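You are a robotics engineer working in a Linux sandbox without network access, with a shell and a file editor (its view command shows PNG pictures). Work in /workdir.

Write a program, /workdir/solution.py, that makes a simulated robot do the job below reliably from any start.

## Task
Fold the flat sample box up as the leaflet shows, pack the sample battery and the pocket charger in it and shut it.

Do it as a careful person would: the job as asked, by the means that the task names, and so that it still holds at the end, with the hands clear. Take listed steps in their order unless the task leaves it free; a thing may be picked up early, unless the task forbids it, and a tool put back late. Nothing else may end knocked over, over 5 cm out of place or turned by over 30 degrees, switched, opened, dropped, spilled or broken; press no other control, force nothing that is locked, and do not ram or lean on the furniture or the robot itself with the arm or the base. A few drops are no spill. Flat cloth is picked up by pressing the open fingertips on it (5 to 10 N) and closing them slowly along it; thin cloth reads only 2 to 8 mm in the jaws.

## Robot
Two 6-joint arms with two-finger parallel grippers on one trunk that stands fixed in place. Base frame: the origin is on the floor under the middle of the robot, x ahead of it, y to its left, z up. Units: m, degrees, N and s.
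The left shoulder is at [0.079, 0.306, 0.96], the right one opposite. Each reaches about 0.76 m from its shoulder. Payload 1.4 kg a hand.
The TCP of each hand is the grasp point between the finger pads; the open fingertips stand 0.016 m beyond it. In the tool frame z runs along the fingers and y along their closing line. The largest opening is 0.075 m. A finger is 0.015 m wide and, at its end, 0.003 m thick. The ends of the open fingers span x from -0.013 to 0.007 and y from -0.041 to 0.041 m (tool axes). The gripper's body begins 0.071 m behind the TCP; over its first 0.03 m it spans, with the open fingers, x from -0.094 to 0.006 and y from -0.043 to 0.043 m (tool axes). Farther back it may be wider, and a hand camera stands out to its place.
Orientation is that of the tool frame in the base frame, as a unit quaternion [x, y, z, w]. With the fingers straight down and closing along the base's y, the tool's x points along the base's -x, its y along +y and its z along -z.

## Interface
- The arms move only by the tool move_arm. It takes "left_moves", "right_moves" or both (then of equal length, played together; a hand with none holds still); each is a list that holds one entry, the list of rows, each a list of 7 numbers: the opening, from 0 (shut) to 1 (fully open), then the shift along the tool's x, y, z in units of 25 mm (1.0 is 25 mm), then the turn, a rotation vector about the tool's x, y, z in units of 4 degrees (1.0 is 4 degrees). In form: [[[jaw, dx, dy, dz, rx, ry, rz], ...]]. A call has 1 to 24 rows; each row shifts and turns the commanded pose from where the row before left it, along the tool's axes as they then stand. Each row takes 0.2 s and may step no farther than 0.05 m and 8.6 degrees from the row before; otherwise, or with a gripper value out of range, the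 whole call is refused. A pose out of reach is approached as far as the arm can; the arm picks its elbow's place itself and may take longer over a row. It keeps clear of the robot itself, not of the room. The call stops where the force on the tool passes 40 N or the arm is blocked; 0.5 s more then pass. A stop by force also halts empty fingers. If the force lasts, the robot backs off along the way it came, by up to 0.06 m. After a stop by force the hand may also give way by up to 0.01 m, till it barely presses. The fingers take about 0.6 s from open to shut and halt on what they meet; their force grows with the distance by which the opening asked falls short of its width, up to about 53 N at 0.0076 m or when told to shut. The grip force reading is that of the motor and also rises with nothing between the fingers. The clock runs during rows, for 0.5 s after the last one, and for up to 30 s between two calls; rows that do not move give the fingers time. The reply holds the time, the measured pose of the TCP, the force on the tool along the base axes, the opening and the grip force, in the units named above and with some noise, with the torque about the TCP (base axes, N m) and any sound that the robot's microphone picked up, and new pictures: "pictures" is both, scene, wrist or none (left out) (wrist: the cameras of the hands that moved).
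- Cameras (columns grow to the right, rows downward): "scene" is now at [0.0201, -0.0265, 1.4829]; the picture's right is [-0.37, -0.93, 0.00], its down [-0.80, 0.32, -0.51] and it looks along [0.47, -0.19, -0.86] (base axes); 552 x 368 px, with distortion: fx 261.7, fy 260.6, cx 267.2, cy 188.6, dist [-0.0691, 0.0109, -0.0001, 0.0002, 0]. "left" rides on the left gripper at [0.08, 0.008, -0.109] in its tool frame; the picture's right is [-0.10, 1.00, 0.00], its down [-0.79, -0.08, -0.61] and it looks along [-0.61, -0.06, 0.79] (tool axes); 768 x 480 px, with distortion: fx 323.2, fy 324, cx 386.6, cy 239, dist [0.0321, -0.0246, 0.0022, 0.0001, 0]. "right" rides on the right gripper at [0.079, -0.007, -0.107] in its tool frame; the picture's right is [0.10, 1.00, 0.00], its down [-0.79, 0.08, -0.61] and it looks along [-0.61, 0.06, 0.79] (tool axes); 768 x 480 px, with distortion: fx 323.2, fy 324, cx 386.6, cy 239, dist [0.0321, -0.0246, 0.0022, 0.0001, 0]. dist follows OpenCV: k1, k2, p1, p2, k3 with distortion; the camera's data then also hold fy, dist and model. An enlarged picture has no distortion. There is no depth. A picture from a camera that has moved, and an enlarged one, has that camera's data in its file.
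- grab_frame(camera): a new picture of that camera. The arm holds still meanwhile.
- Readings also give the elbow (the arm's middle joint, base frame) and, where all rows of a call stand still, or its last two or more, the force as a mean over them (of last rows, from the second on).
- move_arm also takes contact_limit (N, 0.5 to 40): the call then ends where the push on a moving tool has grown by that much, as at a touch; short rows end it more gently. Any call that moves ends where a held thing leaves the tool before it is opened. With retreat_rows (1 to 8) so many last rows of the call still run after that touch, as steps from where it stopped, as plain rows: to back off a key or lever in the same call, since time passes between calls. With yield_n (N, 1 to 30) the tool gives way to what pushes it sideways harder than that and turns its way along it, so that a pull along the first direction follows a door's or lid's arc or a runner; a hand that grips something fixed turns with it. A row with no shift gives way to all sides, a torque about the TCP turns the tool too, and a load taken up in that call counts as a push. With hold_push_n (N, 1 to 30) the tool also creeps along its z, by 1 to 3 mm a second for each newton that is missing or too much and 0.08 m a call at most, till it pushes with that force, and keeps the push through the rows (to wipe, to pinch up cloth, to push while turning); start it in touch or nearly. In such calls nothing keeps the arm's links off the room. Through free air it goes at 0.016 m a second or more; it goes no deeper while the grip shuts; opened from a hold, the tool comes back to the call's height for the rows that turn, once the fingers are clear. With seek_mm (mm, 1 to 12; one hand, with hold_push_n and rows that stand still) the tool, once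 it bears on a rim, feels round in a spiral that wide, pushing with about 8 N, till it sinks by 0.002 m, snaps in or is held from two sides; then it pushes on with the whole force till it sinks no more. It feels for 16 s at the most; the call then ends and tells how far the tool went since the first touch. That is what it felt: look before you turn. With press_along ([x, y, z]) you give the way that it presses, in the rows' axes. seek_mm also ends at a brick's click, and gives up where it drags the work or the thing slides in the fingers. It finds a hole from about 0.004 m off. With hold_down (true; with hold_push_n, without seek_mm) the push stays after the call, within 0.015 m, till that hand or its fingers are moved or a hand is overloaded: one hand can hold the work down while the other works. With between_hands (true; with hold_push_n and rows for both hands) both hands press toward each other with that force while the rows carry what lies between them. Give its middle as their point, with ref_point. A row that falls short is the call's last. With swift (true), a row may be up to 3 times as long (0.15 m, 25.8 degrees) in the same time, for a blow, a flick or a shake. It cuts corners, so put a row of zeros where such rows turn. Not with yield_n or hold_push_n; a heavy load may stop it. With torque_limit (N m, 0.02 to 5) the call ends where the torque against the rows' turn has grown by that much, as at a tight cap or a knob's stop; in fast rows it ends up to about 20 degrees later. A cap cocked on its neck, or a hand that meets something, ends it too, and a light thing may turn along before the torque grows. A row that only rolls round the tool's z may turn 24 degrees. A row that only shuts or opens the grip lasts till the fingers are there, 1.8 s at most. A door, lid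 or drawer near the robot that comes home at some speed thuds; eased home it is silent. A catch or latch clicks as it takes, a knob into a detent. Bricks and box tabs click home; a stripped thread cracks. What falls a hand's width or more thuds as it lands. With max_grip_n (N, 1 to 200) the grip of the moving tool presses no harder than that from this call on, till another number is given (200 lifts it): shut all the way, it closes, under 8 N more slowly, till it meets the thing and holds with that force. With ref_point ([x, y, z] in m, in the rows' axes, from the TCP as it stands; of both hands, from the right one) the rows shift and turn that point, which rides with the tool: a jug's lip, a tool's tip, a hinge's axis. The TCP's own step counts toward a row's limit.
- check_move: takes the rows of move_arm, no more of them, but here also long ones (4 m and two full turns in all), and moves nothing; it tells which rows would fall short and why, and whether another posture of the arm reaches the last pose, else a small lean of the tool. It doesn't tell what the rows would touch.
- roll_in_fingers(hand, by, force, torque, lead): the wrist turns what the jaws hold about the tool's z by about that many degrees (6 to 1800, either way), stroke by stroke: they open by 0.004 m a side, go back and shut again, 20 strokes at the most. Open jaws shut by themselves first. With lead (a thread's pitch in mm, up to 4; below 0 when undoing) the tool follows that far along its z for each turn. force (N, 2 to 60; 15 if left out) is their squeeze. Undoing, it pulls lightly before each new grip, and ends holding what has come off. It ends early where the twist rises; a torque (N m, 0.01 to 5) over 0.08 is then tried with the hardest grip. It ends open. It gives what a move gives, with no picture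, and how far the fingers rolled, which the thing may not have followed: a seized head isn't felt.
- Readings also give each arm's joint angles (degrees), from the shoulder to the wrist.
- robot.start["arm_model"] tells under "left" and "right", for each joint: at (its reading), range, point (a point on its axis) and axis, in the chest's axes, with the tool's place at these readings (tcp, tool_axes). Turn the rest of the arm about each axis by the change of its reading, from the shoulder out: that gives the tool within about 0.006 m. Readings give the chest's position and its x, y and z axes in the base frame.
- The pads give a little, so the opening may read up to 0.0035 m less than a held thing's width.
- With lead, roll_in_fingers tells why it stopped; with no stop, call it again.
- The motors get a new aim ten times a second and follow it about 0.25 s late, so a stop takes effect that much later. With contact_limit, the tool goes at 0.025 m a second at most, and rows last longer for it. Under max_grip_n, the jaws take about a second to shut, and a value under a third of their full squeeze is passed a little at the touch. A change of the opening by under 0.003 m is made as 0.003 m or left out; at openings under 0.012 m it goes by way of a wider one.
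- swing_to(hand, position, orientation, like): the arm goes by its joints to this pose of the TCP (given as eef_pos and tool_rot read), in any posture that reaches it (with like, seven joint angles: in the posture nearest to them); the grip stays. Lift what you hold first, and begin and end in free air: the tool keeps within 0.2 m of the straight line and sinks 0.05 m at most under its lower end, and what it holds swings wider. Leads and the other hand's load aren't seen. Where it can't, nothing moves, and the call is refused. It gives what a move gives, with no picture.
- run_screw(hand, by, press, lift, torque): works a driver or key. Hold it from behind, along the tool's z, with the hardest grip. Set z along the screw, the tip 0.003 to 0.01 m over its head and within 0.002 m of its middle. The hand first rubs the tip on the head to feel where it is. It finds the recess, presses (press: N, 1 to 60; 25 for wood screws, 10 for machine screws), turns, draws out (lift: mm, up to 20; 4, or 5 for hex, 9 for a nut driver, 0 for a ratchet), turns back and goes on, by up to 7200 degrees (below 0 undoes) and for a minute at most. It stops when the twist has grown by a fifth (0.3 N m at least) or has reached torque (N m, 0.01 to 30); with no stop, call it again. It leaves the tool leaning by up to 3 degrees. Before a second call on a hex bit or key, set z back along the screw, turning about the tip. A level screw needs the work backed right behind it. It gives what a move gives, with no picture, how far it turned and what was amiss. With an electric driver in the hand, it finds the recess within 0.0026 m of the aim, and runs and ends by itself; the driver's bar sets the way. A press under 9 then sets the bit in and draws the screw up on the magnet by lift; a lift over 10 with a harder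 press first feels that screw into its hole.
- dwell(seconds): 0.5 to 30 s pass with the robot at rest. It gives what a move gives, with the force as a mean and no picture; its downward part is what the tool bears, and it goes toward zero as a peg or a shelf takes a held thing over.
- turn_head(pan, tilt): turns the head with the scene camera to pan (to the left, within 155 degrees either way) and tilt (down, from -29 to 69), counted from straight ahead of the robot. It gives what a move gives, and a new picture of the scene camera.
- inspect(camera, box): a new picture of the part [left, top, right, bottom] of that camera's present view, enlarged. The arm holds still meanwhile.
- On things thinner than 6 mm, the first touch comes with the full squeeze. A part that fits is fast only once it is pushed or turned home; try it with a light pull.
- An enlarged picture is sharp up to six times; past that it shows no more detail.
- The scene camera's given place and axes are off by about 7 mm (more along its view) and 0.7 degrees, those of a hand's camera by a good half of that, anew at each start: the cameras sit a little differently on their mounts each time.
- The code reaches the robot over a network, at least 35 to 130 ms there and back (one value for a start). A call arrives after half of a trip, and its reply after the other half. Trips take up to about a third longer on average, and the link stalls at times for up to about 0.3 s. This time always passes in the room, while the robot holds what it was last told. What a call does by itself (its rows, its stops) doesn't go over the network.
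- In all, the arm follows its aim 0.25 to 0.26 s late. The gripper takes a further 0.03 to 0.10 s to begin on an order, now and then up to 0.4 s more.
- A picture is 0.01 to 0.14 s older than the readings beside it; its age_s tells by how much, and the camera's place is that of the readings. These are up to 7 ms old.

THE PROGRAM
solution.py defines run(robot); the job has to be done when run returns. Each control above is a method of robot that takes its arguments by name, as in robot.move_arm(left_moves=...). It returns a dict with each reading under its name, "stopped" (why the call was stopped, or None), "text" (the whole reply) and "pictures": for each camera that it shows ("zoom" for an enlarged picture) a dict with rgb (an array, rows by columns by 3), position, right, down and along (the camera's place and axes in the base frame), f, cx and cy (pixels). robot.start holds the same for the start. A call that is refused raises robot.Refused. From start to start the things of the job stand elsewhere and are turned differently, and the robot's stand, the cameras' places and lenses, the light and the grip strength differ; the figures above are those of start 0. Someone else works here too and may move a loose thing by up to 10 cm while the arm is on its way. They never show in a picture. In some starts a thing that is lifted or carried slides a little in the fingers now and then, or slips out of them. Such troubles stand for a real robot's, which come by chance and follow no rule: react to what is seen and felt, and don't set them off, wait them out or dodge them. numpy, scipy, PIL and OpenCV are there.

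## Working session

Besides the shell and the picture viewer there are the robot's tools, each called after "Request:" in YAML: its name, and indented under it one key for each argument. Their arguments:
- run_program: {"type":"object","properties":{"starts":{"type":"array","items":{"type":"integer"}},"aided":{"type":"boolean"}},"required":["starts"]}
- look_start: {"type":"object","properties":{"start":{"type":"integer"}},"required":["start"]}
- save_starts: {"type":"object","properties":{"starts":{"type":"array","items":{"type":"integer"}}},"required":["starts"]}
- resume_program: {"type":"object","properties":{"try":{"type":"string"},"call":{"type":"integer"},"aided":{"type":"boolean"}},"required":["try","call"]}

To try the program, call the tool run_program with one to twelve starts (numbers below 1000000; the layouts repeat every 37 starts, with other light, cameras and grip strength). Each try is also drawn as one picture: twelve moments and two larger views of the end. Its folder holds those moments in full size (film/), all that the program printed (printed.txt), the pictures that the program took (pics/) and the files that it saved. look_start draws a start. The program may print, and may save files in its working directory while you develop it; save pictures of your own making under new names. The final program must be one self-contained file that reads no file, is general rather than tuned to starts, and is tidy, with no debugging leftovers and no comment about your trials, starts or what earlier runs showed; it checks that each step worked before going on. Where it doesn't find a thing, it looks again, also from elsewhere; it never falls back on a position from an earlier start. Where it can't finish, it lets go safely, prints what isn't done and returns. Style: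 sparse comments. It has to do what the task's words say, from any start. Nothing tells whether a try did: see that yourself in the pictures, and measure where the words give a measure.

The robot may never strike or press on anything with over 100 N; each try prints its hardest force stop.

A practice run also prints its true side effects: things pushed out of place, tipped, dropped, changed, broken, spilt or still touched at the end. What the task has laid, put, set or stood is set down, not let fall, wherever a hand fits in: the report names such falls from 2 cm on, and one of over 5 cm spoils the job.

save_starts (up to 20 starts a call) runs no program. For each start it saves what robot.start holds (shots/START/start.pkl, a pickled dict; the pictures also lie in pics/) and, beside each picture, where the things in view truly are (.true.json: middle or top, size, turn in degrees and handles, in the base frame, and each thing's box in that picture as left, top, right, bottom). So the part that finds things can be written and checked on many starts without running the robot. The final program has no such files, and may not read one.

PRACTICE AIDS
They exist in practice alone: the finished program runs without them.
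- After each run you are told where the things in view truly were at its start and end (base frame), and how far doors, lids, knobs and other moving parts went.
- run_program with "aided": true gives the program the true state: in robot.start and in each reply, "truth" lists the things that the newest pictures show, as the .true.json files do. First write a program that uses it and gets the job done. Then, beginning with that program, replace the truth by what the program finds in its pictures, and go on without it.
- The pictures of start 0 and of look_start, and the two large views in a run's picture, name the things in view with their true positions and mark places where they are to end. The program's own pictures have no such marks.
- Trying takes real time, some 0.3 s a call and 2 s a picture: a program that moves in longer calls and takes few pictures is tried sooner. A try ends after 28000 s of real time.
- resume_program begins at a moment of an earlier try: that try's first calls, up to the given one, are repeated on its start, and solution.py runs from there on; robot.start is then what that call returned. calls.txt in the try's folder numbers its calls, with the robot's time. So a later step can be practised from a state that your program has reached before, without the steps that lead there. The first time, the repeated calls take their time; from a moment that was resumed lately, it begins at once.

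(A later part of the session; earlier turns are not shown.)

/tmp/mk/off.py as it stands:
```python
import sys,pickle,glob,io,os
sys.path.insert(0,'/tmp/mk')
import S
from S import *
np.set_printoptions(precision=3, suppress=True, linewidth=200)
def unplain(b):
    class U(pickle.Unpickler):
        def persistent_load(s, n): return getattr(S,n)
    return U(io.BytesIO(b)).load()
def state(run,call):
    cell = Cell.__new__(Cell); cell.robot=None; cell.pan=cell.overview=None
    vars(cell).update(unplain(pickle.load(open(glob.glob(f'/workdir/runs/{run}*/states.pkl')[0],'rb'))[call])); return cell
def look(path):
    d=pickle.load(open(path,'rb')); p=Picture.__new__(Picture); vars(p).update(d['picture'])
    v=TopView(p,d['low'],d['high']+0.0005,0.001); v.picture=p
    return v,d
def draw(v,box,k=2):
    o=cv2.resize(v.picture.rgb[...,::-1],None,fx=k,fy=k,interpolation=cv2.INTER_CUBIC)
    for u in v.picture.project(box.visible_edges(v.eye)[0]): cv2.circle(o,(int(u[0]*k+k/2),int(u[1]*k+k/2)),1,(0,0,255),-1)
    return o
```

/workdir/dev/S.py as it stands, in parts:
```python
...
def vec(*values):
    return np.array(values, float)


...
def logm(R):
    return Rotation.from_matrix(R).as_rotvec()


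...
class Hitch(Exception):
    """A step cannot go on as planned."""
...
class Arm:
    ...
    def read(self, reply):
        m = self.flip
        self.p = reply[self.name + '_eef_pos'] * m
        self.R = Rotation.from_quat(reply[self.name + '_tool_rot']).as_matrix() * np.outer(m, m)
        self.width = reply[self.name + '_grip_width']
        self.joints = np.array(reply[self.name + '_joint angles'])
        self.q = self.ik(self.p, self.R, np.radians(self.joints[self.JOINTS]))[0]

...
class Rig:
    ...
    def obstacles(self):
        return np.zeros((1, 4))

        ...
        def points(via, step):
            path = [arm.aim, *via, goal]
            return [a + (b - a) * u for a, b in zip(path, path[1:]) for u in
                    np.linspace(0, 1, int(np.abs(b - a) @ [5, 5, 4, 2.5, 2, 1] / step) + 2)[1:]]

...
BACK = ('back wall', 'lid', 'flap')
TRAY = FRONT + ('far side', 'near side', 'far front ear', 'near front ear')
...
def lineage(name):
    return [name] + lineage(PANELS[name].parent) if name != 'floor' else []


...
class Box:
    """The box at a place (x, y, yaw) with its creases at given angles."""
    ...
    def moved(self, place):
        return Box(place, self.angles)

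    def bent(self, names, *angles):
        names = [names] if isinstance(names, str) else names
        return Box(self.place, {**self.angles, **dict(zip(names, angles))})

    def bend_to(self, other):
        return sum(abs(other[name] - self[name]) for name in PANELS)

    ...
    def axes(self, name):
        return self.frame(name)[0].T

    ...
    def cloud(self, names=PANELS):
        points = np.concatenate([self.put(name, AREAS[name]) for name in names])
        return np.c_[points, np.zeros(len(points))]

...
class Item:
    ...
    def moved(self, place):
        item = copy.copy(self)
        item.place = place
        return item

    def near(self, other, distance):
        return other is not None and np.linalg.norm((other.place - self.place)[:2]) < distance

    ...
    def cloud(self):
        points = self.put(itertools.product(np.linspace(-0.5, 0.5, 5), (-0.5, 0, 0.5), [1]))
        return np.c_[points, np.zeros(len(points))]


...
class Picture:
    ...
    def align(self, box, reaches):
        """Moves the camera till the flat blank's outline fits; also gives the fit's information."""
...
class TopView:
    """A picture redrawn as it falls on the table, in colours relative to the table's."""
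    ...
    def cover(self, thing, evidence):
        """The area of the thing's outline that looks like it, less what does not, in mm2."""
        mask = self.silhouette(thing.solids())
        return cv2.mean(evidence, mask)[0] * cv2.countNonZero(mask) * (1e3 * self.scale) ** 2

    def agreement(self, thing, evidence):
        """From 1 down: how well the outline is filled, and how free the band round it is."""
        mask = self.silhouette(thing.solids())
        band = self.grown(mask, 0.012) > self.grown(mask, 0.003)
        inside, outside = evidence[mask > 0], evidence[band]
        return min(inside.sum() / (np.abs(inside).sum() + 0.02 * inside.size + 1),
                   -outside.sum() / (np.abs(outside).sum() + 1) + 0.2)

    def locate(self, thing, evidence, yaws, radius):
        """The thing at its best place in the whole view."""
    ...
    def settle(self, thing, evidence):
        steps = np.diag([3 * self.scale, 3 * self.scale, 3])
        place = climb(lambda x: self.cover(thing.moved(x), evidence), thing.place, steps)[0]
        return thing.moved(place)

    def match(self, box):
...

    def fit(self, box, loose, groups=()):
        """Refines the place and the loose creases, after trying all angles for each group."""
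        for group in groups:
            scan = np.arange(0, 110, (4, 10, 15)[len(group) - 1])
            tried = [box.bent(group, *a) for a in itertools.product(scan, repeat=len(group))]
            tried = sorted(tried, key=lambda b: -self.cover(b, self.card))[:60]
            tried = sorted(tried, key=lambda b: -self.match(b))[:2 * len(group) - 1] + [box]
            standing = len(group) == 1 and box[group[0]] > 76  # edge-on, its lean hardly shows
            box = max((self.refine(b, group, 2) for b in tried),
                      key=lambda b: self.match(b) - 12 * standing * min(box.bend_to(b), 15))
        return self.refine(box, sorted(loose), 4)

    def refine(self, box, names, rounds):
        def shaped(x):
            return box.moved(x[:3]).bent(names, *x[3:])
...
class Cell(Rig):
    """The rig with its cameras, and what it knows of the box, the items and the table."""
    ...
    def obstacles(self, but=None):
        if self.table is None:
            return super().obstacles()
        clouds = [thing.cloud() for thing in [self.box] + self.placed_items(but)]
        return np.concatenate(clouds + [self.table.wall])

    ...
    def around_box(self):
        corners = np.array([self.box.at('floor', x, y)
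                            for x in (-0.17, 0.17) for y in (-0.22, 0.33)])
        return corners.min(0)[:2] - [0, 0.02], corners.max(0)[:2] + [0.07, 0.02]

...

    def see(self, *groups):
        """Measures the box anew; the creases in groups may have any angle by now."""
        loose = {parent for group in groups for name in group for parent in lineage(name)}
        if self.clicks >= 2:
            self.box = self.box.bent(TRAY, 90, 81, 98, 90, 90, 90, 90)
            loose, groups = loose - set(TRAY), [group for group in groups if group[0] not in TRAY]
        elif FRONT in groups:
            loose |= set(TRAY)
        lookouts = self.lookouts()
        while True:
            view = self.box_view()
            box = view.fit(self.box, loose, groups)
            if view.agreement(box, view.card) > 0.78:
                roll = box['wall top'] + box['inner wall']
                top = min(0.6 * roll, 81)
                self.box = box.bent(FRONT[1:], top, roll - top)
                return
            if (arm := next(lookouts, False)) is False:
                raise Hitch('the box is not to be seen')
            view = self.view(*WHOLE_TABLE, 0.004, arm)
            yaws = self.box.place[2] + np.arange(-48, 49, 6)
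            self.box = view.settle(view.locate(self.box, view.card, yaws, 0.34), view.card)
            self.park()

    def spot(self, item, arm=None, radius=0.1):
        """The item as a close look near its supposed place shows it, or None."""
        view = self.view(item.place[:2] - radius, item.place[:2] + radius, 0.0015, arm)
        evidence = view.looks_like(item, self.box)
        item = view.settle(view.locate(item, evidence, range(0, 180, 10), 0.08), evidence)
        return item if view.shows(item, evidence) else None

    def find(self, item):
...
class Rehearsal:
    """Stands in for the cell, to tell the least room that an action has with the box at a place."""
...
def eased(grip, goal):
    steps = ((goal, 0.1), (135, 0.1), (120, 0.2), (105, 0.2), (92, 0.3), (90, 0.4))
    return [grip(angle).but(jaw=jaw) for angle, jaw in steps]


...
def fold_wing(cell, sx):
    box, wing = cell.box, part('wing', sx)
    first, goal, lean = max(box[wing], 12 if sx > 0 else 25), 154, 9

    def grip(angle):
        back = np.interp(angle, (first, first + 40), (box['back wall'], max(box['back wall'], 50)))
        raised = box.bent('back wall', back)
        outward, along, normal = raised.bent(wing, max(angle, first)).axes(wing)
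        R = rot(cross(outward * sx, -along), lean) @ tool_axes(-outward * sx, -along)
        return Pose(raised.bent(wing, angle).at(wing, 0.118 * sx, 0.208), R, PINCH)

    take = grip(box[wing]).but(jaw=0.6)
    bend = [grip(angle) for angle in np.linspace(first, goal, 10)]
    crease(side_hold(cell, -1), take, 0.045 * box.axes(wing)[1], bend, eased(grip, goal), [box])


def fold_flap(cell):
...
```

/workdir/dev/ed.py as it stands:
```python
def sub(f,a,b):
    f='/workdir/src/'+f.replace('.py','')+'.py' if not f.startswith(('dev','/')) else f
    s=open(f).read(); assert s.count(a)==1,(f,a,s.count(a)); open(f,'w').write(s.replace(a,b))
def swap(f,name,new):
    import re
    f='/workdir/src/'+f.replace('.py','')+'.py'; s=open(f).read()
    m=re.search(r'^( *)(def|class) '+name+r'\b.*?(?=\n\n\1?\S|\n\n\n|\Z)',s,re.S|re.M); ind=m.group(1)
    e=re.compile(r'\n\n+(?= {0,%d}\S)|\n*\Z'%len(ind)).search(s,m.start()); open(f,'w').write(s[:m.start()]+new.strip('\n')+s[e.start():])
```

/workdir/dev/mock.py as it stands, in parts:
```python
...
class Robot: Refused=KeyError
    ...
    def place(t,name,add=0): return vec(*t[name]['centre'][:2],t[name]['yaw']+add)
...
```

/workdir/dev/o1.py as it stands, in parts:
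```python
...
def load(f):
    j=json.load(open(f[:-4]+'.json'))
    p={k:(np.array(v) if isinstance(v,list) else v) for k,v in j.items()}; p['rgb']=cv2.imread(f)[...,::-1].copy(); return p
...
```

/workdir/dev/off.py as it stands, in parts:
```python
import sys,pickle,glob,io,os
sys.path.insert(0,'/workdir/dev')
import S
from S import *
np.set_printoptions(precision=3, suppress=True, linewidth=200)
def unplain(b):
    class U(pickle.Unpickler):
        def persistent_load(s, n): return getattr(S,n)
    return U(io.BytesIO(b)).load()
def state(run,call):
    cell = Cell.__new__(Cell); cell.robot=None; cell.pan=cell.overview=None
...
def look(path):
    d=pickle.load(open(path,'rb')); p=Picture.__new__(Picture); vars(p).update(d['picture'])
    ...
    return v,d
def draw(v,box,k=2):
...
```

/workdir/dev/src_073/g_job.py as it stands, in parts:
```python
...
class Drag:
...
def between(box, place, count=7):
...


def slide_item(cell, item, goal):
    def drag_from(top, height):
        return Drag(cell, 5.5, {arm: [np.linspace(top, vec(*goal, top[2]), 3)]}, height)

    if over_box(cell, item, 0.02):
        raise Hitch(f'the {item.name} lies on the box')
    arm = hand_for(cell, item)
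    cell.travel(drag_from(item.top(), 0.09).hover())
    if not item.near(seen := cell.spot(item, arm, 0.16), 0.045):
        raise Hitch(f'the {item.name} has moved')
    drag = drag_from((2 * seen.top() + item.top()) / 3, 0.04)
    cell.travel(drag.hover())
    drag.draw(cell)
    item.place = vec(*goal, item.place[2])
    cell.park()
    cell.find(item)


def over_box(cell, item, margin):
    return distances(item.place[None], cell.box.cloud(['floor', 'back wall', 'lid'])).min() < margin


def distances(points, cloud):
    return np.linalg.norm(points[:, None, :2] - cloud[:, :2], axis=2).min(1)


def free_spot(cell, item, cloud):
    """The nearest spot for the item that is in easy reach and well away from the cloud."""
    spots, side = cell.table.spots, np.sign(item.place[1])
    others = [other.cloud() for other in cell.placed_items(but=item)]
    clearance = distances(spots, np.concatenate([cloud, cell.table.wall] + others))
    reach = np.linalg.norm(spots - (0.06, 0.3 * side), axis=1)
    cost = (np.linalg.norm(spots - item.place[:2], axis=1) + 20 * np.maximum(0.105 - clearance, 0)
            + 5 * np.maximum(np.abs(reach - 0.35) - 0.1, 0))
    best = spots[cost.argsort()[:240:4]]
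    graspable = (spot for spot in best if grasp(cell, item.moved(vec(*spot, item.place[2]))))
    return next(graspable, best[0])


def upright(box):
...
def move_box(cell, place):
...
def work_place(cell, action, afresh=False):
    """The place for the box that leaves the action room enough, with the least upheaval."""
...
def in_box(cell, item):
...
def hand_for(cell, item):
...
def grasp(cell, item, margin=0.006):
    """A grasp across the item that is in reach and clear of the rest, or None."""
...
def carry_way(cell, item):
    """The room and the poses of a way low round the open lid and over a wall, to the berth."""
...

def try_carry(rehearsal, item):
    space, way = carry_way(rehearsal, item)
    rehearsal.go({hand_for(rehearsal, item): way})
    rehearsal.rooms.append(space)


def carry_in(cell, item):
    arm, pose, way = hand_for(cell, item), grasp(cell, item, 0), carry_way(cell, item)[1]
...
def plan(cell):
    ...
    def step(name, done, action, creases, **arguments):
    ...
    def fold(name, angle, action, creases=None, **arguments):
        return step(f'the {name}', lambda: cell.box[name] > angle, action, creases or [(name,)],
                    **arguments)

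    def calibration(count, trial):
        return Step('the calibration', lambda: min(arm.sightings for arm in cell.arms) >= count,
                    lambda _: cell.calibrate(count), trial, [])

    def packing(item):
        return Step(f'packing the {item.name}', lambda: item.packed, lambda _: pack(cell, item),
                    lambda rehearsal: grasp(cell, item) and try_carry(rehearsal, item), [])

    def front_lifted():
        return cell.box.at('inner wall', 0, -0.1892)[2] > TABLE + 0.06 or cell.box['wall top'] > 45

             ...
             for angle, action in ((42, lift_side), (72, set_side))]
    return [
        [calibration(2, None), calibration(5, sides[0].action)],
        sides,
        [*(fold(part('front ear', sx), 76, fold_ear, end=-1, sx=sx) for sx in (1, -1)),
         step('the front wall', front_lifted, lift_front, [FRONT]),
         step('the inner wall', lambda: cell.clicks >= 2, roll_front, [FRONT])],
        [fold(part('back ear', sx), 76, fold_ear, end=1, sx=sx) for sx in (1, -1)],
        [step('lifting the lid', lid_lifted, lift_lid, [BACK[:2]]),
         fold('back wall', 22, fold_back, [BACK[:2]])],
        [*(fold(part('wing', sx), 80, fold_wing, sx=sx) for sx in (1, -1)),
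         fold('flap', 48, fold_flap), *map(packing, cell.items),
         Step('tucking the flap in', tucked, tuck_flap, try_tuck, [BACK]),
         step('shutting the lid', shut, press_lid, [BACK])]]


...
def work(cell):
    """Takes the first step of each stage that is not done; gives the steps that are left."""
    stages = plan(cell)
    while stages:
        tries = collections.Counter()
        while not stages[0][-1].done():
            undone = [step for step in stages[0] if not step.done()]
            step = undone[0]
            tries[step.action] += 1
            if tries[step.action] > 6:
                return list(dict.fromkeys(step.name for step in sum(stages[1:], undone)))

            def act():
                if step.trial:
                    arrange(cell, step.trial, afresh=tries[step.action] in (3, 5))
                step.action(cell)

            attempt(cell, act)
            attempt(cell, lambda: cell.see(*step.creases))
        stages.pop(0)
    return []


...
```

Request:
resume_program:
  try: "074_start26"
  call: 564
  aided: true

```text
start 26: the program crashed; ended at 1306 s after 1 calls; force stops 0; side effects: none; picture: runs/078_start26/film.png
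truly, at the start (base frame, m): flat sample box middle [0.505, 0.079, 0.741], turned -146.0 degrees; sample battery middle [0.659, 0.36, 0.748], turned 6.0 degrees; flat sample box inside top [0.506, 0.078, 0.743], turned -146.0 degrees; pocket charger middle [0.507, -0.4, 0.749], turned 154.0 degrees; flat sample box right back ear middle [0.46, -0.062, 0.741], turned to 0.0 degrees (shut 90.0, open 0.0); flat sample box right side middle [0.408, 0.015, 0.741], turned to -0.0 degrees (shut 90.0, open 0.0); flat sample box right lid wing middle [0.524, -0.136, 0.741], turned to 0.0 degrees (shut 90.0, open 0.0); flat sample box right front ear middle [0.357, 0.093, 0.741], turned to -0.0 degrees (shut 90.0, open 0.0); flat sample box back wall middle [0.558, 0.0, 0.741], turned to -0.0 degrees (shut 90.0, open 0.0); flat sample box lid middle [0.608, -0.076, 0.741], turned to -0.0 degrees (shut 90.0, open 0.0); flat sample box inner wall middle [0.416, 0.213, 0.741], turned to -0.0 degrees (shut 90.0, open 0.0); flat sample box front wall middle [0.452, 0.159, 0.741], turned to -0.0 degrees (shut 90.0, open 0.0); flat sample box wall top middle [0.434, 0.186, 0.741], turned to -0.0 degrees (shut 90.0, open 0.0); flat sample box lid flap middle [0.655, -0.147, 0.741], turned to -0.0 degrees (shut 90.0, open 0.0); flat sample box left front ear middle [0.55, 0.22, 0.741], turned to -0.0 degrees (shut 90.0, open 0.0)
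truly, at the end (base frame, m): flat sample box middle [0.409, 0.232, 0.741], turned 180.0 degrees; sample battery middle [0.372, 0.228, 0.751], turned 1.0 degrees; flat sample box inside top [0.409, 0.23, 0.743], turned 180.0 degrees; pocket charger middle [0.444, 0.226, 0.752], turned 2.0 degrees; flat sample box wall top middle [0.409, 0.295, 0.8], turned to 84.6 degrees (shut 90.0, open 0.0); flat sample box front wall middle [0.409, 0.299, 0.771], turned to 89.5 degrees (shut 90.0, open 0.0); flat sample box inner wall middle [0.409, 0.291, 0.772], turned to 94.7 degrees (shut 90.0, open 0.0); flat sample box right side middle [0.323, 0.232, 0.771], turned to 90.7 degrees (shut 90.0, open 0.0); flat sample box right back ear middle [0.352, 0.169, 0.77], turned to 89.7 degrees (shut 90.0, open 0.0); flat sample box left side middle [0.496, 0.232, 0.771], turned to 88.9 degrees (shut 90.0, open 0.0); flat sample box left back ear middle [0.466, 0.168, 0.771], turned to 89.8 degrees (shut 90.0, open 0.0); flat sample box back wall middle [0.409, 0.14, 0.755], turned to 28.4 degrees (shut 90.0, open 0.0)
truly, parts that move: flat sample box right back ear turns from 90 (shut) to 0 (open) degrees: 0 at the start, 0 to 89.8 on the way, 89.7 at the end; flat sample box right side turns from 90 (shut) to 0 (open) degrees: -0 at the start, -0 to 90.7 on the way, 90.7 at the end; flat sample box right lid wing turns from 90 (shut) to 0 (open) degrees: 0 at the start, 0 to 84.5 on the way, 84.5 at the end; flat sample box right front ear turns from 90 (shut) to 0 (open) degrees: -0 at the start, -0 to -0 on the way, -0 at the end; flat sample box back wall turns from 90 (shut) to 0 (open) degrees: -0 at the start, -0 to 30.8 on the way, 28.4 at the end; flat sample box lid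 turns from 90 (shut) to 0 (open) degrees: -0 at the start, -0 to 16.8 on the way, 13.5 at the end; flat sample box inner wall turns from 90 (shut) to 0 (open) degrees: -0 at the start, -0 to 94.7 on the way, 94.7 at the end; flat sample box front wall turns from 90 (shut) to 0 (open) degrees: -0 at the start, -0 to 89.5 on the way, 89.5 at the end
Traceback (most recent call last):
  File "solution.py", line 6, in run
    seen[t['name'][-18:]] = t.get('now', t['centre'])
                                         ~^^^^^^^^^^
KeyError: 'centre'
```

```bash
cd /workdir && ./build && cat runs/074_start26/pics/487_zoom.json && cat > dev/offpic.py <<'E'
from off import *
import json
from PIL import Image
class A:
    def __init__(s,m): s.flip=vec(1,m,1)
    def outline(s): return np.zeros((0,4))
def pic(path,m):
    d=json.load(open(path+'.json')); d=d.get('camera',d); d={k:(np.array(v) if isinstance(v,list) else v) for k,v in d.items()}
    d['rgb']=np.array(Image.open(path+'.png').convert('RGB')); return Picture(d,[A(m)])
def view(path,m,box):
    c=Cell.__new__(Cell); c.box=box; p=pic(path,m); v=TopView(p,*c.around_box(),0.001); v.picture=p; return v
def show(b): return f'{b.place} '+' '.join(f'{k}={b[k]:.0f}' for k in BACK+('far wing','near wing'))
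E
cat > /tmp/a.py <<'E'
import sys; sys.path.insert(0,'/workdir/dev')
from offpic import *
R='/workdir/runs/074_start26/pics/'
b=Box((0.425,-0.113,2),dict(zip(TRAY+BACK+('far wing','far back ear','near back ear'),(90,81,98,90,90,90,90,36,8,0,90,90,90))))
v=view(R+'472_zoom',-1,b); b=v.fit(b,set(BACK[:2])|{'far wing'},[]); print(show(b),v.agreement(b,v.card))
ims=[]
for f,g in (('487','near wing'),('506','flap'),('521','flap')):
    v=view(R+f+'_zoom',-1,b); b=v.fit(b,set(lineage(g)),[(g,)]); print(f,show(b),v.agreement(b,v.card)); ims.append(draw(v,b)[100:600,250:1000])
cv2.imwrite('/workdir/pics/s.png',np.hstack(ims))
E
python3 /tmp/a.py
```

```text
{"position": [0.0247, -0.0, 1.4825], "right": [-0.0005, -1.0, 0.0], "down": [-0.8662, 0.0004, -0.4997], "along": [0.4997, -0.0003, -0.8662], "f": 692.4, "cx": 325.5, "cy": 172.3, "age_s": 0.055}[ 0.425 -0.113  0.688] back wall=33 lid=14 flap=0 far wing=89 near wing=0 0.9674887
487 [ 0.425 -0.11   2.   ] back wall=34 lid=12 flap=0 far wing=89 near wing=88 0.96677655
506 [ 0.428 -0.11   2.375] back wall=29 lid=17 flap=-9 far wing=89 near wing=88 0.9664261
521 [ 0.43  -0.11   2.375] back wall=29 lid=16 flap=58 far wing=89 near wing=88 0.9639488
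```

```bash
cd /workdir && W=700 dev/pc 074_start26 441 459
```

```text
['493_zoom.png', '511_zoom.png']
```

View /workdir/pics/s.png

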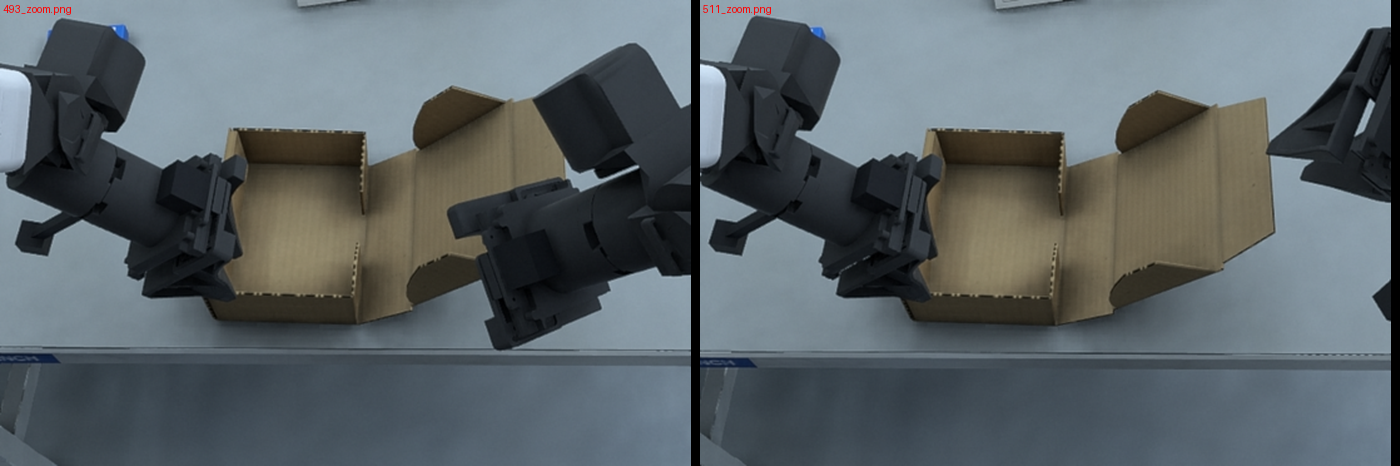

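```bash
cd /workdir && head -22 runs/074_start26/calls.txt | awk '{printf "%s:%s:%s ", $1,int($2),$4}'; echo; N=1 dev/pc 074_start26 $(seq 1 22) 365 373 387 397 411 421 436; dev/lg 075_start26 0 20 | cut -c1-200
```

```text
1:0:swing_to 2:1:swing_to 3:4:move_arm 4:5:move_arm 5:6:turn_head 6:6:inspect 7:8:turn_head 8:8:inspect 9:8:inspect 10:8:inspect 11:8:inspect 12:9:inspect 13:9:inspect 14:9:inspect 15:12:move_arm 16:12:inspect 17:13:grab_frame 18:15:move_arm 19:15:inspect 20:16:grab_frame 21:19:move_arm 22:23:move_arm 
['006_scene.png', '007_zoom.png', '008_scene.png', '009_zoom.png', '010_zoom.png', '011_zoom.png', '012_zoom.png', '013_zoom.png', '014_zoom.png', '015_zoom.png', '017_zoom.png', '018_left.png', '021_zoom.png', '022_left.png', '413_zoom.png', '421_zoom.png', '436_zoom.png', '446_zoom.png', '461_zoom.png', '472_zoom.png', '487_zoom.png']
 > 0.505 -0.079 -34 err(0,4,0.6) 
   [11 8s] find battery [ 0.658 -0.356 84.5  ] err(-1,4,0) z0.748 tilt0
   [13 8s] find charger [  0.503   0.405 117.375] err(-4,5,1) z0.749 tilt0
[14 8s] ===== the calibration
   [17 13s] learn left [ -4.  -12.1   9.1] [-1.6  3.5  4.2] mount [ 9.9 -6.1 -1.1] 1 
   [20 16s] learn left [ 5.9  2.5 -8.8] [-0.9  0.   0.2] mount [ 5.2 -3.2  2.7] 2 
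```

```bash
cd /workdir && cat > /tmp/a.py <<'E'
import sys; sys.path.insert(0,'/workdir/dev')
import offpic
from offpic import *
R='/workdir/runs/074_start26/pics/'
b=Box((0.505,-0.075,-33.4)); v=view(R+'009_zoom',-1,b); b=v.fit(b,set(),()); p=pic(R+'010_zoom',-1); fit=p.align(b,(8,5,4,3,3,3))
he=((fit[0].position-p.position)@p.axes,p.axes.T@fit[0].axes); print(b.place,he[0],np.degrees(logm(he[1])))
op=offpic.pic
def pic2(f,m):
    p=op(f,m); return p.moved(p.axes@he[0],p.axes@he[1]@p.axes.T)
offpic.pic=pic2
b=Box((0.40,-0.05,10),dict(zip(TRAY+BACK+('far wing','far back ear','near back ear'),(90,81,98,90,90,90,90,5,8,0,0,90,90))))
for f,g in (('413',None),('421',None),('436',BACK[:2]),('446',None),('461',('far wing',)),('472',None),('487',('near wing',))):
    v=view(R+f+'_zoom',-1,b)
    if not g:
        b=v.settle(TopView(v.picture,*WHOLE_TABLE,.004).locate(b,TopView(v.picture,*WHOLE_TABLE,.004).card,range(-20,21,4),.34),v.card); v=view(R+f+'_zoom',-1,b)
    pr=b; b=v.fit(b,{x for n in g or () for x in lineage(n)},[g] if g else []); print(f,show(b),v.agreement(b,v.card))
print([(a,round(v.match(b.bent('near wing',a))-v.match(b))) for a in range(0,111,6)])
print([(a,round(v.match(pr.bent('near wing',a))-v.match(b))) for a in range(0,111,6)])
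cv2.imwrite('/workdir/pics/s.png',draw(v,b)[100:600,250:1000])
E
python3 /tmp/a.py
```

```text
[  0.505  -0.075 -33.212] [-0.001 -0.006  0.001] [-0.379  0.043  0.043]
413 [ 0.481 -0.042  0.   ] back wall=5 lid=8 flap=0 far wing=0 near wing=0 0.67233175
421 [ 0.398 -0.052 -0.375] back wall=5 lid=8 flap=0 far wing=0 near wing=0 0.97013915
436 [ 0.394 -0.05   0.562] back wall=39 lid=12 flap=0 far wing=0 near wing=0 0.9649009
446 [ 0.397 -0.046 10.875] back wall=39 lid=12 flap=0 far wing=0 near wing=0 0.96703106
461 [ 0.4   -0.045 10.875] back wall=33 lid=14 flap=0 far wing=90 near wing=0 0.9681712
472 [ 0.426 -0.113  0.75 ] back wall=33 lid=14 flap=0 far wing=90 near wing=0 0.96767575
487 [ 0.427 -0.11   2.062] back wall=35 lid=12 flap=0 far wing=90 near wing=90 0.9635717
[(0, -4112), (6, -3865), (12, -3587), (18, -3258), (24, -2897), (30, -2513), (36, -2093), (42, -1593), (48, -1102), (54, -480), (60, -289), (66, -399), (72, -374), (78, -336), (84, -176), (90, 0), (96, -120), (102, -273), (108, -314)]
[(0, -7995), (6, -7738), (12, -7452), (18, -7141), (24, -6751), (30, -6369), (36, -5935), (42, -5452), (48, -4957), (54, -4464), (60, -4540), (66, -4546), (72, -4513), (78, -4441), (84, -4222), (90, -4270), (96, -4546), (102, -4578), (108, -4597)]
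```

```bash
cd /workdir && cat > dev/w16.py <<'E'
from ed import *
swap('d_sight','fit','''
    def fit(self, box, loose, groups=()):
        """Refines the place and the loose creases, after trying all angles for each group."""
        for group in list(groups) * 2:
            scan = np.arange(0, 110, (4, 10, 15)[len(group) - 1])
            tried = [box.bent(group, *a) for a in itertools.product(scan, repeat=len(group))]
            tried = sorted(tried, key=lambda b: -self.cover(b, self.card))[:60]
            tried = sorted(tried, key=lambda b: -self.match(b))[:2 * len(group) - 1] + [box]
            standing = len(group) == 1 and box[group[0]] > 76  # edge-on, its lean hardly shows
            box = max((self.refine(b, group, 2) for b in tried),
                      key=lambda b: self.match(b) - 12 * standing * min(box.bend_to(b), 15))
            box = self.refine(box, sorted(loose), 4)
        return box if groups else self.refine(box, sorted(loose), 4)
''')
sub('f_folds','''eased(grip, goal), [box])
''','''eased(grip, goal), [box])
    cell.box = box.bent(wing, 89)
''')
sub('g_job','''    if over_box(cell, item, 0.02):
        raise Hitch(f'the {item.name} lies on the box')
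''','''    if hemmed(cell, item):
        raise Hitch(f'the lid is in the way of the {item.name}')
''')
sub('g_job','''    if not item.near(seen := cell.spot(item, arm, 0.16), 0.045):
''','''    seen = cell.spot(item, arm, 0.16) or item  # the box may hide it from the hand's camera
    if not item.near(seen, 0.045):
''')
swap('g_job','over_box','''
def hemmed(cell, item):
    """Whether the item lies so close by the raised lid that the box has to make way for it."""
    lid = cell.box.cloud(BACK + ('far wing', 'near wing'))
    close = distances(lid, item.cloud()) < 0.03
    return (lid[close, 2] > TABLE + 0.03).any() and not in_box(cell, item)
''')
swap('g_job','distances','''
def distances(points, cloud):
    return cKDTree(cloud[:, :2]).query(points[..., :2])[0]
''')
swap('g_job','free_spot','''
def free_spot(cell, item, cloud):
    """The nearest spot with a clear way to it that is in easy reach and away from the cloud."""
    spots, things = cell.table.spots, cell.obstacles(but=item)
    ways = distances(np.linspace(item.place[:2], spots, 12), things)
    reach = np.linalg.norm(spots - (0.06, 0.3 * np.sign(item.place[1])), axis=1)
    faults = [np.minimum(ways[0], 0.09) - ways.min(0), np.abs(reach - 0.35) - 0.1,
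              0.105 - distances(spots, np.r_[cloud, things])]
    cost = np.linalg.norm(spots - item.place[:2], axis=1) + (60, 5, 20) @ np.maximum(faults, 0)
    best = [spots[k] for k in cost.argsort()[:240:4] if cost[k] < cost.min() + 0.3]
    graspable = (spot for spot in best if grasp(cell, item.moved(vec(*spot, item.place[2]))))
    return next(graspable, best[0])
''')
E
cd dev && python3 w16.py && cd .. && grep -n "def arrange" -A26 src/g_job.py
```

```text
144:def arrange(cell, action, afresh):
145-    """Brings the box to where there is room for the action, and clears the items out of the way."""
146-    if cell.box['back wall'] > 60:  # the lid is in the way of the grip that moves the box
147-        return
148-    for tolerance in (0.005, 0.007, 0.01, 0.015, 1):
149-        loose = [item for item in cell.items if not item.packed]
150-        for item in loose:
151-            cell.find(item)
152-        trial = Rehearsal(cell, cell.box.place, action)
153-        if afresh or trial.least < 0.01 - tolerance and tolerance < 1:
154-            better = Rehearsal(cell, work_place(cell, action, afresh), action)
155-            if afresh or better.least > trial.least + tolerance - 0.002:
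156-                trial, afresh = better, False
157-        place = trial.box.place
158-        swept = np.concatenate(trial.swept + [box.cloud() for box in between(cell.box, place, 4)])
159-        for item in loose * 3:
160-            if distances(item.cloud(), swept).min() < 0.035 and not in_box(cell, item):
161-                slide_item(cell, item, free_spot(cell, item, swept))
162-        if (place == cell.box.place).all():
163-            return
164-        move_box(cell, place)
165-
166-
167-def in_box(cell, item):
168-    return (np.abs(cell.box.local(item.top())[:2]) < (0.08, 0.06)).all()
169-
170-
```

```bash
cd /workdir && cat > dev/w17.py <<'E'
from ed import *
swap('g_job','arrange','''
def try_apart(rehearsal, item):
    rehearsal.rooms.append(distances(item.cloud(), rehearsal.box.cloud()).min() - 0.035)


def arrange(cell, action, afresh):
    """Brings the box to where there is room for the action, and clears the items out of the way."""
    def rehearse(rehearsal):
        action(rehearsal)
        for item in stuck:
            try_apart(rehearsal, item)

    if cell.box['back wall'] > 60:  # the lid is in the way of the grip that moves the box
        return
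    for tolerance in (0.005, 0.007, 0.01, 0.015, 1):
        loose = [item for item in cell.items if not item.packed]
        for item in loose:
            cell.find(item)
        stuck = [item for item in loose if hemmed(cell, item)]
        trial = Rehearsal(cell, cell.box.place, rehearse)
        if afresh or trial.least < 0.01 - tolerance and tolerance < 1:
            better = Rehearsal(cell, work_place(cell, rehearse, afresh), rehearse)
            if afresh or better.least > trial.least + tolerance - 0.002:
                trial, afresh = better, False
        place = trial.box.place
        swept = np.concatenate(trial.swept + [box.cloud() for box in between(cell.box, place, 4)])
        for item in [item for item in loose if item not in stuck] * 3:
            if distances(item.cloud(), swept).min() < 0.035 and not in_box(cell, item):
                slide_item(cell, item, free_spot(cell, item, swept))
        if (place == cell.box.place).all():
            return
        move_box(cell, place)
''')
swap('g_job','try_carry','''
def try_carry(rehearsal, item):
    space, way = carry_way(rehearsal, item)
    rehearsal.go({hand_for(rehearsal, item): way})
    rehearsal.rooms.append(space)
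    try_apart(rehearsal, item)
''')
sub('g_job','''                    lambda rehearsal: grasp(cell, item) and try_carry(rehearsal, item), [])
''','''                    trial, ())
''')
sub('g_job','''    def packing(item):
''','''    def packing(item):
        def trial(rehearsal):
            if grasp(cell, item) and not in_box(cell, item):
                try_carry(rehearsal, item)

''')
# one group of creases at a time
swap('d_sight','fit','''
    def fit(self, box, loose, group):
        """Refines the place and the loose creases, after trying all angles for the group."""
        for _ in range(2 if group else 0):
            scan = np.arange(0, 110, (4, 10, 15)[len(group) - 1])
            tried = [box.bent(group, *a) for a in itertools.product(scan, repeat=len(group))]
            tried = sorted(tried, key=lambda b: -self.cover(b, self.card))[:60]
            tried = sorted(tried, key=lambda b: -self.match(b))[:2 * len(group) - 1] + [box]
            standing = len(group) == 1 and box[group[0]] > 76  # edge-on, its lean hardly shows
            box = max((self.refine(b, group, 2) for b in tried),
                      key=lambda b: self.match(b) - 12 * standing * min(box.bend_to(b), 15))
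            box = self.refine(box, sorted(loose), 4)
        return box if group else self.refine(box, sorted(loose), 4)
''')
sub('e_cell','''    def see(self, *groups):
        """Measures the box anew; the creases in groups may have any angle by now."""
        loose = {parent for group in groups for name in group for parent in lineage(name)}
''','''    def see(self, group=()):
        """Measures the box anew; the creases in the group may have any angle by now."""
        loose = {parent for name in group for parent in lineage(name)}
''')
sub('e_cell','''            loose, groups = loose - set(TRAY), [group for group in groups if group[0] not in TRAY]
        elif FRONT in groups:
''','''            loose, group = loose - set(TRAY), [name for name in group if name not in TRAY]
        elif group == FRONT:
''')
sub('e_cell','view.fit(self.box, loose, groups)','view.fit(self.box, loose, group)')
s=open('/workdir/src/g_job.py').read()
s=s.replace("creases or [(name,)],\n                    **arguments)","creases or (name,),\n                    **arguments)").replace("trial, [])","trial, ())").replace("[FRONT]","FRONT").replace("[BACK[:2]]","BACK[:2]").replace("[BACK]","BACK").replace("cell.see(*step.creases)","cell.see(step.creases)")
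open('/workdir/src/g_job.py','w').write(s)
E
cd dev && python3 w17.py && cd .. && sed -n '/^def plan/,$p' src/g_job.py
```

```text
def plan(cell):
    """The leaflet's steps in stages; a stage is over once its last step is done."""
    def step(name, done, action, creases, **arguments):
        action = functools.partial(action, **arguments)
        return Step(name, done, action, action, creases)

    def fold(name, angle, action, creases=None, **arguments):
        return step(f'the {name}', lambda: cell.box[name] > angle, action, creases or (name,),
                    **arguments)

    def calibration(count, trial):
        return Step('the calibration', lambda: min(arm.sightings for arm in cell.arms) >= count,
                    lambda _: cell.calibrate(count), trial, ())

    def packing(item):
        def trial(rehearsal):
            if grasp(cell, item) and not in_box(cell, item):
                try_carry(rehearsal, item)

        return Step(f'packing the {item.name}', lambda: item.packed, lambda _: pack(cell, item),
                    trial, ())

    def front_lifted():
        return cell.box.at('inner wall', 0, -0.1892)[2] > TABLE + 0.06 or cell.box['wall top'] > 45

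    def lid_lifted():
        return cell.box.at('flap', 0, 0.2978)[2] > TABLE + 0.016

    def tucked():
        return cell.box['back wall'] > 78 and cell.box['lid'] > 68

    def shut():
        return cell.pressed and tucked() and cell.box['back wall'] + cell.box['lid'] > 176

    sides = [fold(part('side', sx), angle, action, sx=sx) for sx in (1, -1)
             for angle, action in ((42, lift_side), (72, set_side))]
    return [
        [calibration(2, None), calibration(5, sides[0].action)],
        sides,
        [*(fold(part('front ear', sx), 76, fold_ear, end=-1, sx=sx) for sx in (1, -1)),
         step('the front wall', front_lifted, lift_front, FRONT),
         step('the inner wall', lambda: cell.clicks >= 2, roll_front, FRONT)],
        [fold(part('back ear', sx), 76, fold_ear, end=1, sx=sx) for sx in (1, -1)],
        [step('lifting the lid', lid_lifted, lift_lid, BACK[:2]),
         fold('back wall', 22, fold_back, BACK[:2])],
        [*(fold(part('wing', sx), 80, fold_wing, sx=sx) for sx in (1, -1)),
         fold('flap', 48, fold_flap), *map(packing, cell.items),
         Step('tucking the flap in', tucked, tuck_flap, try_tuck, BACK),
         step('shutting the lid', shut, press_lid, BACK)]]


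def attempt(cell, action):
    """Runs the action and parks the arms; after a hitch it lets go first."""
    for _ in range(3):
        try:
            action()
            return cell.park()
        except (Hitch, ArithmeticError, LookupError, ValueError, cv2.error) as hitch:
            print('Hitch:', hitch)
            cell.let_go()
            action = cell.reset_commands


def work(cell):
    """Takes the first step of each stage that is not done; gives the steps that are left."""
    stages = plan(cell)
    while stages:
        tries = collections.Counter()
        while not stages[0][-1].done():
            undone = [step for step in stages[0] if not step.done()]
            step = undone[0]
            tries[step.action] += 1
            if tries[step.action] > 6:
                return list(dict.fromkeys(step.name for step in sum(stages[1:], undone)))

            def act():
                if step.trial:
                    arrange(cell, step.trial, afresh=tries[step.action] in (3, 5))
                step.action(cell)

            attempt(cell, act)
            attempt(cell, lambda: cell.see(step.creases))
        stages.pop(0)
    return []


def run(robot):
    cell = Cell(robot)
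    attempt(cell, cell.reset_commands)
    for _ in range(3):
        if cell.table is None:
            attempt(cell, cell.survey)
    undone = work(cell) if cell.table else ['all of the job']
    print(f'Not done: {", ".join(undone)}.' if undone else 'The box is folded, packed and shut.')
```

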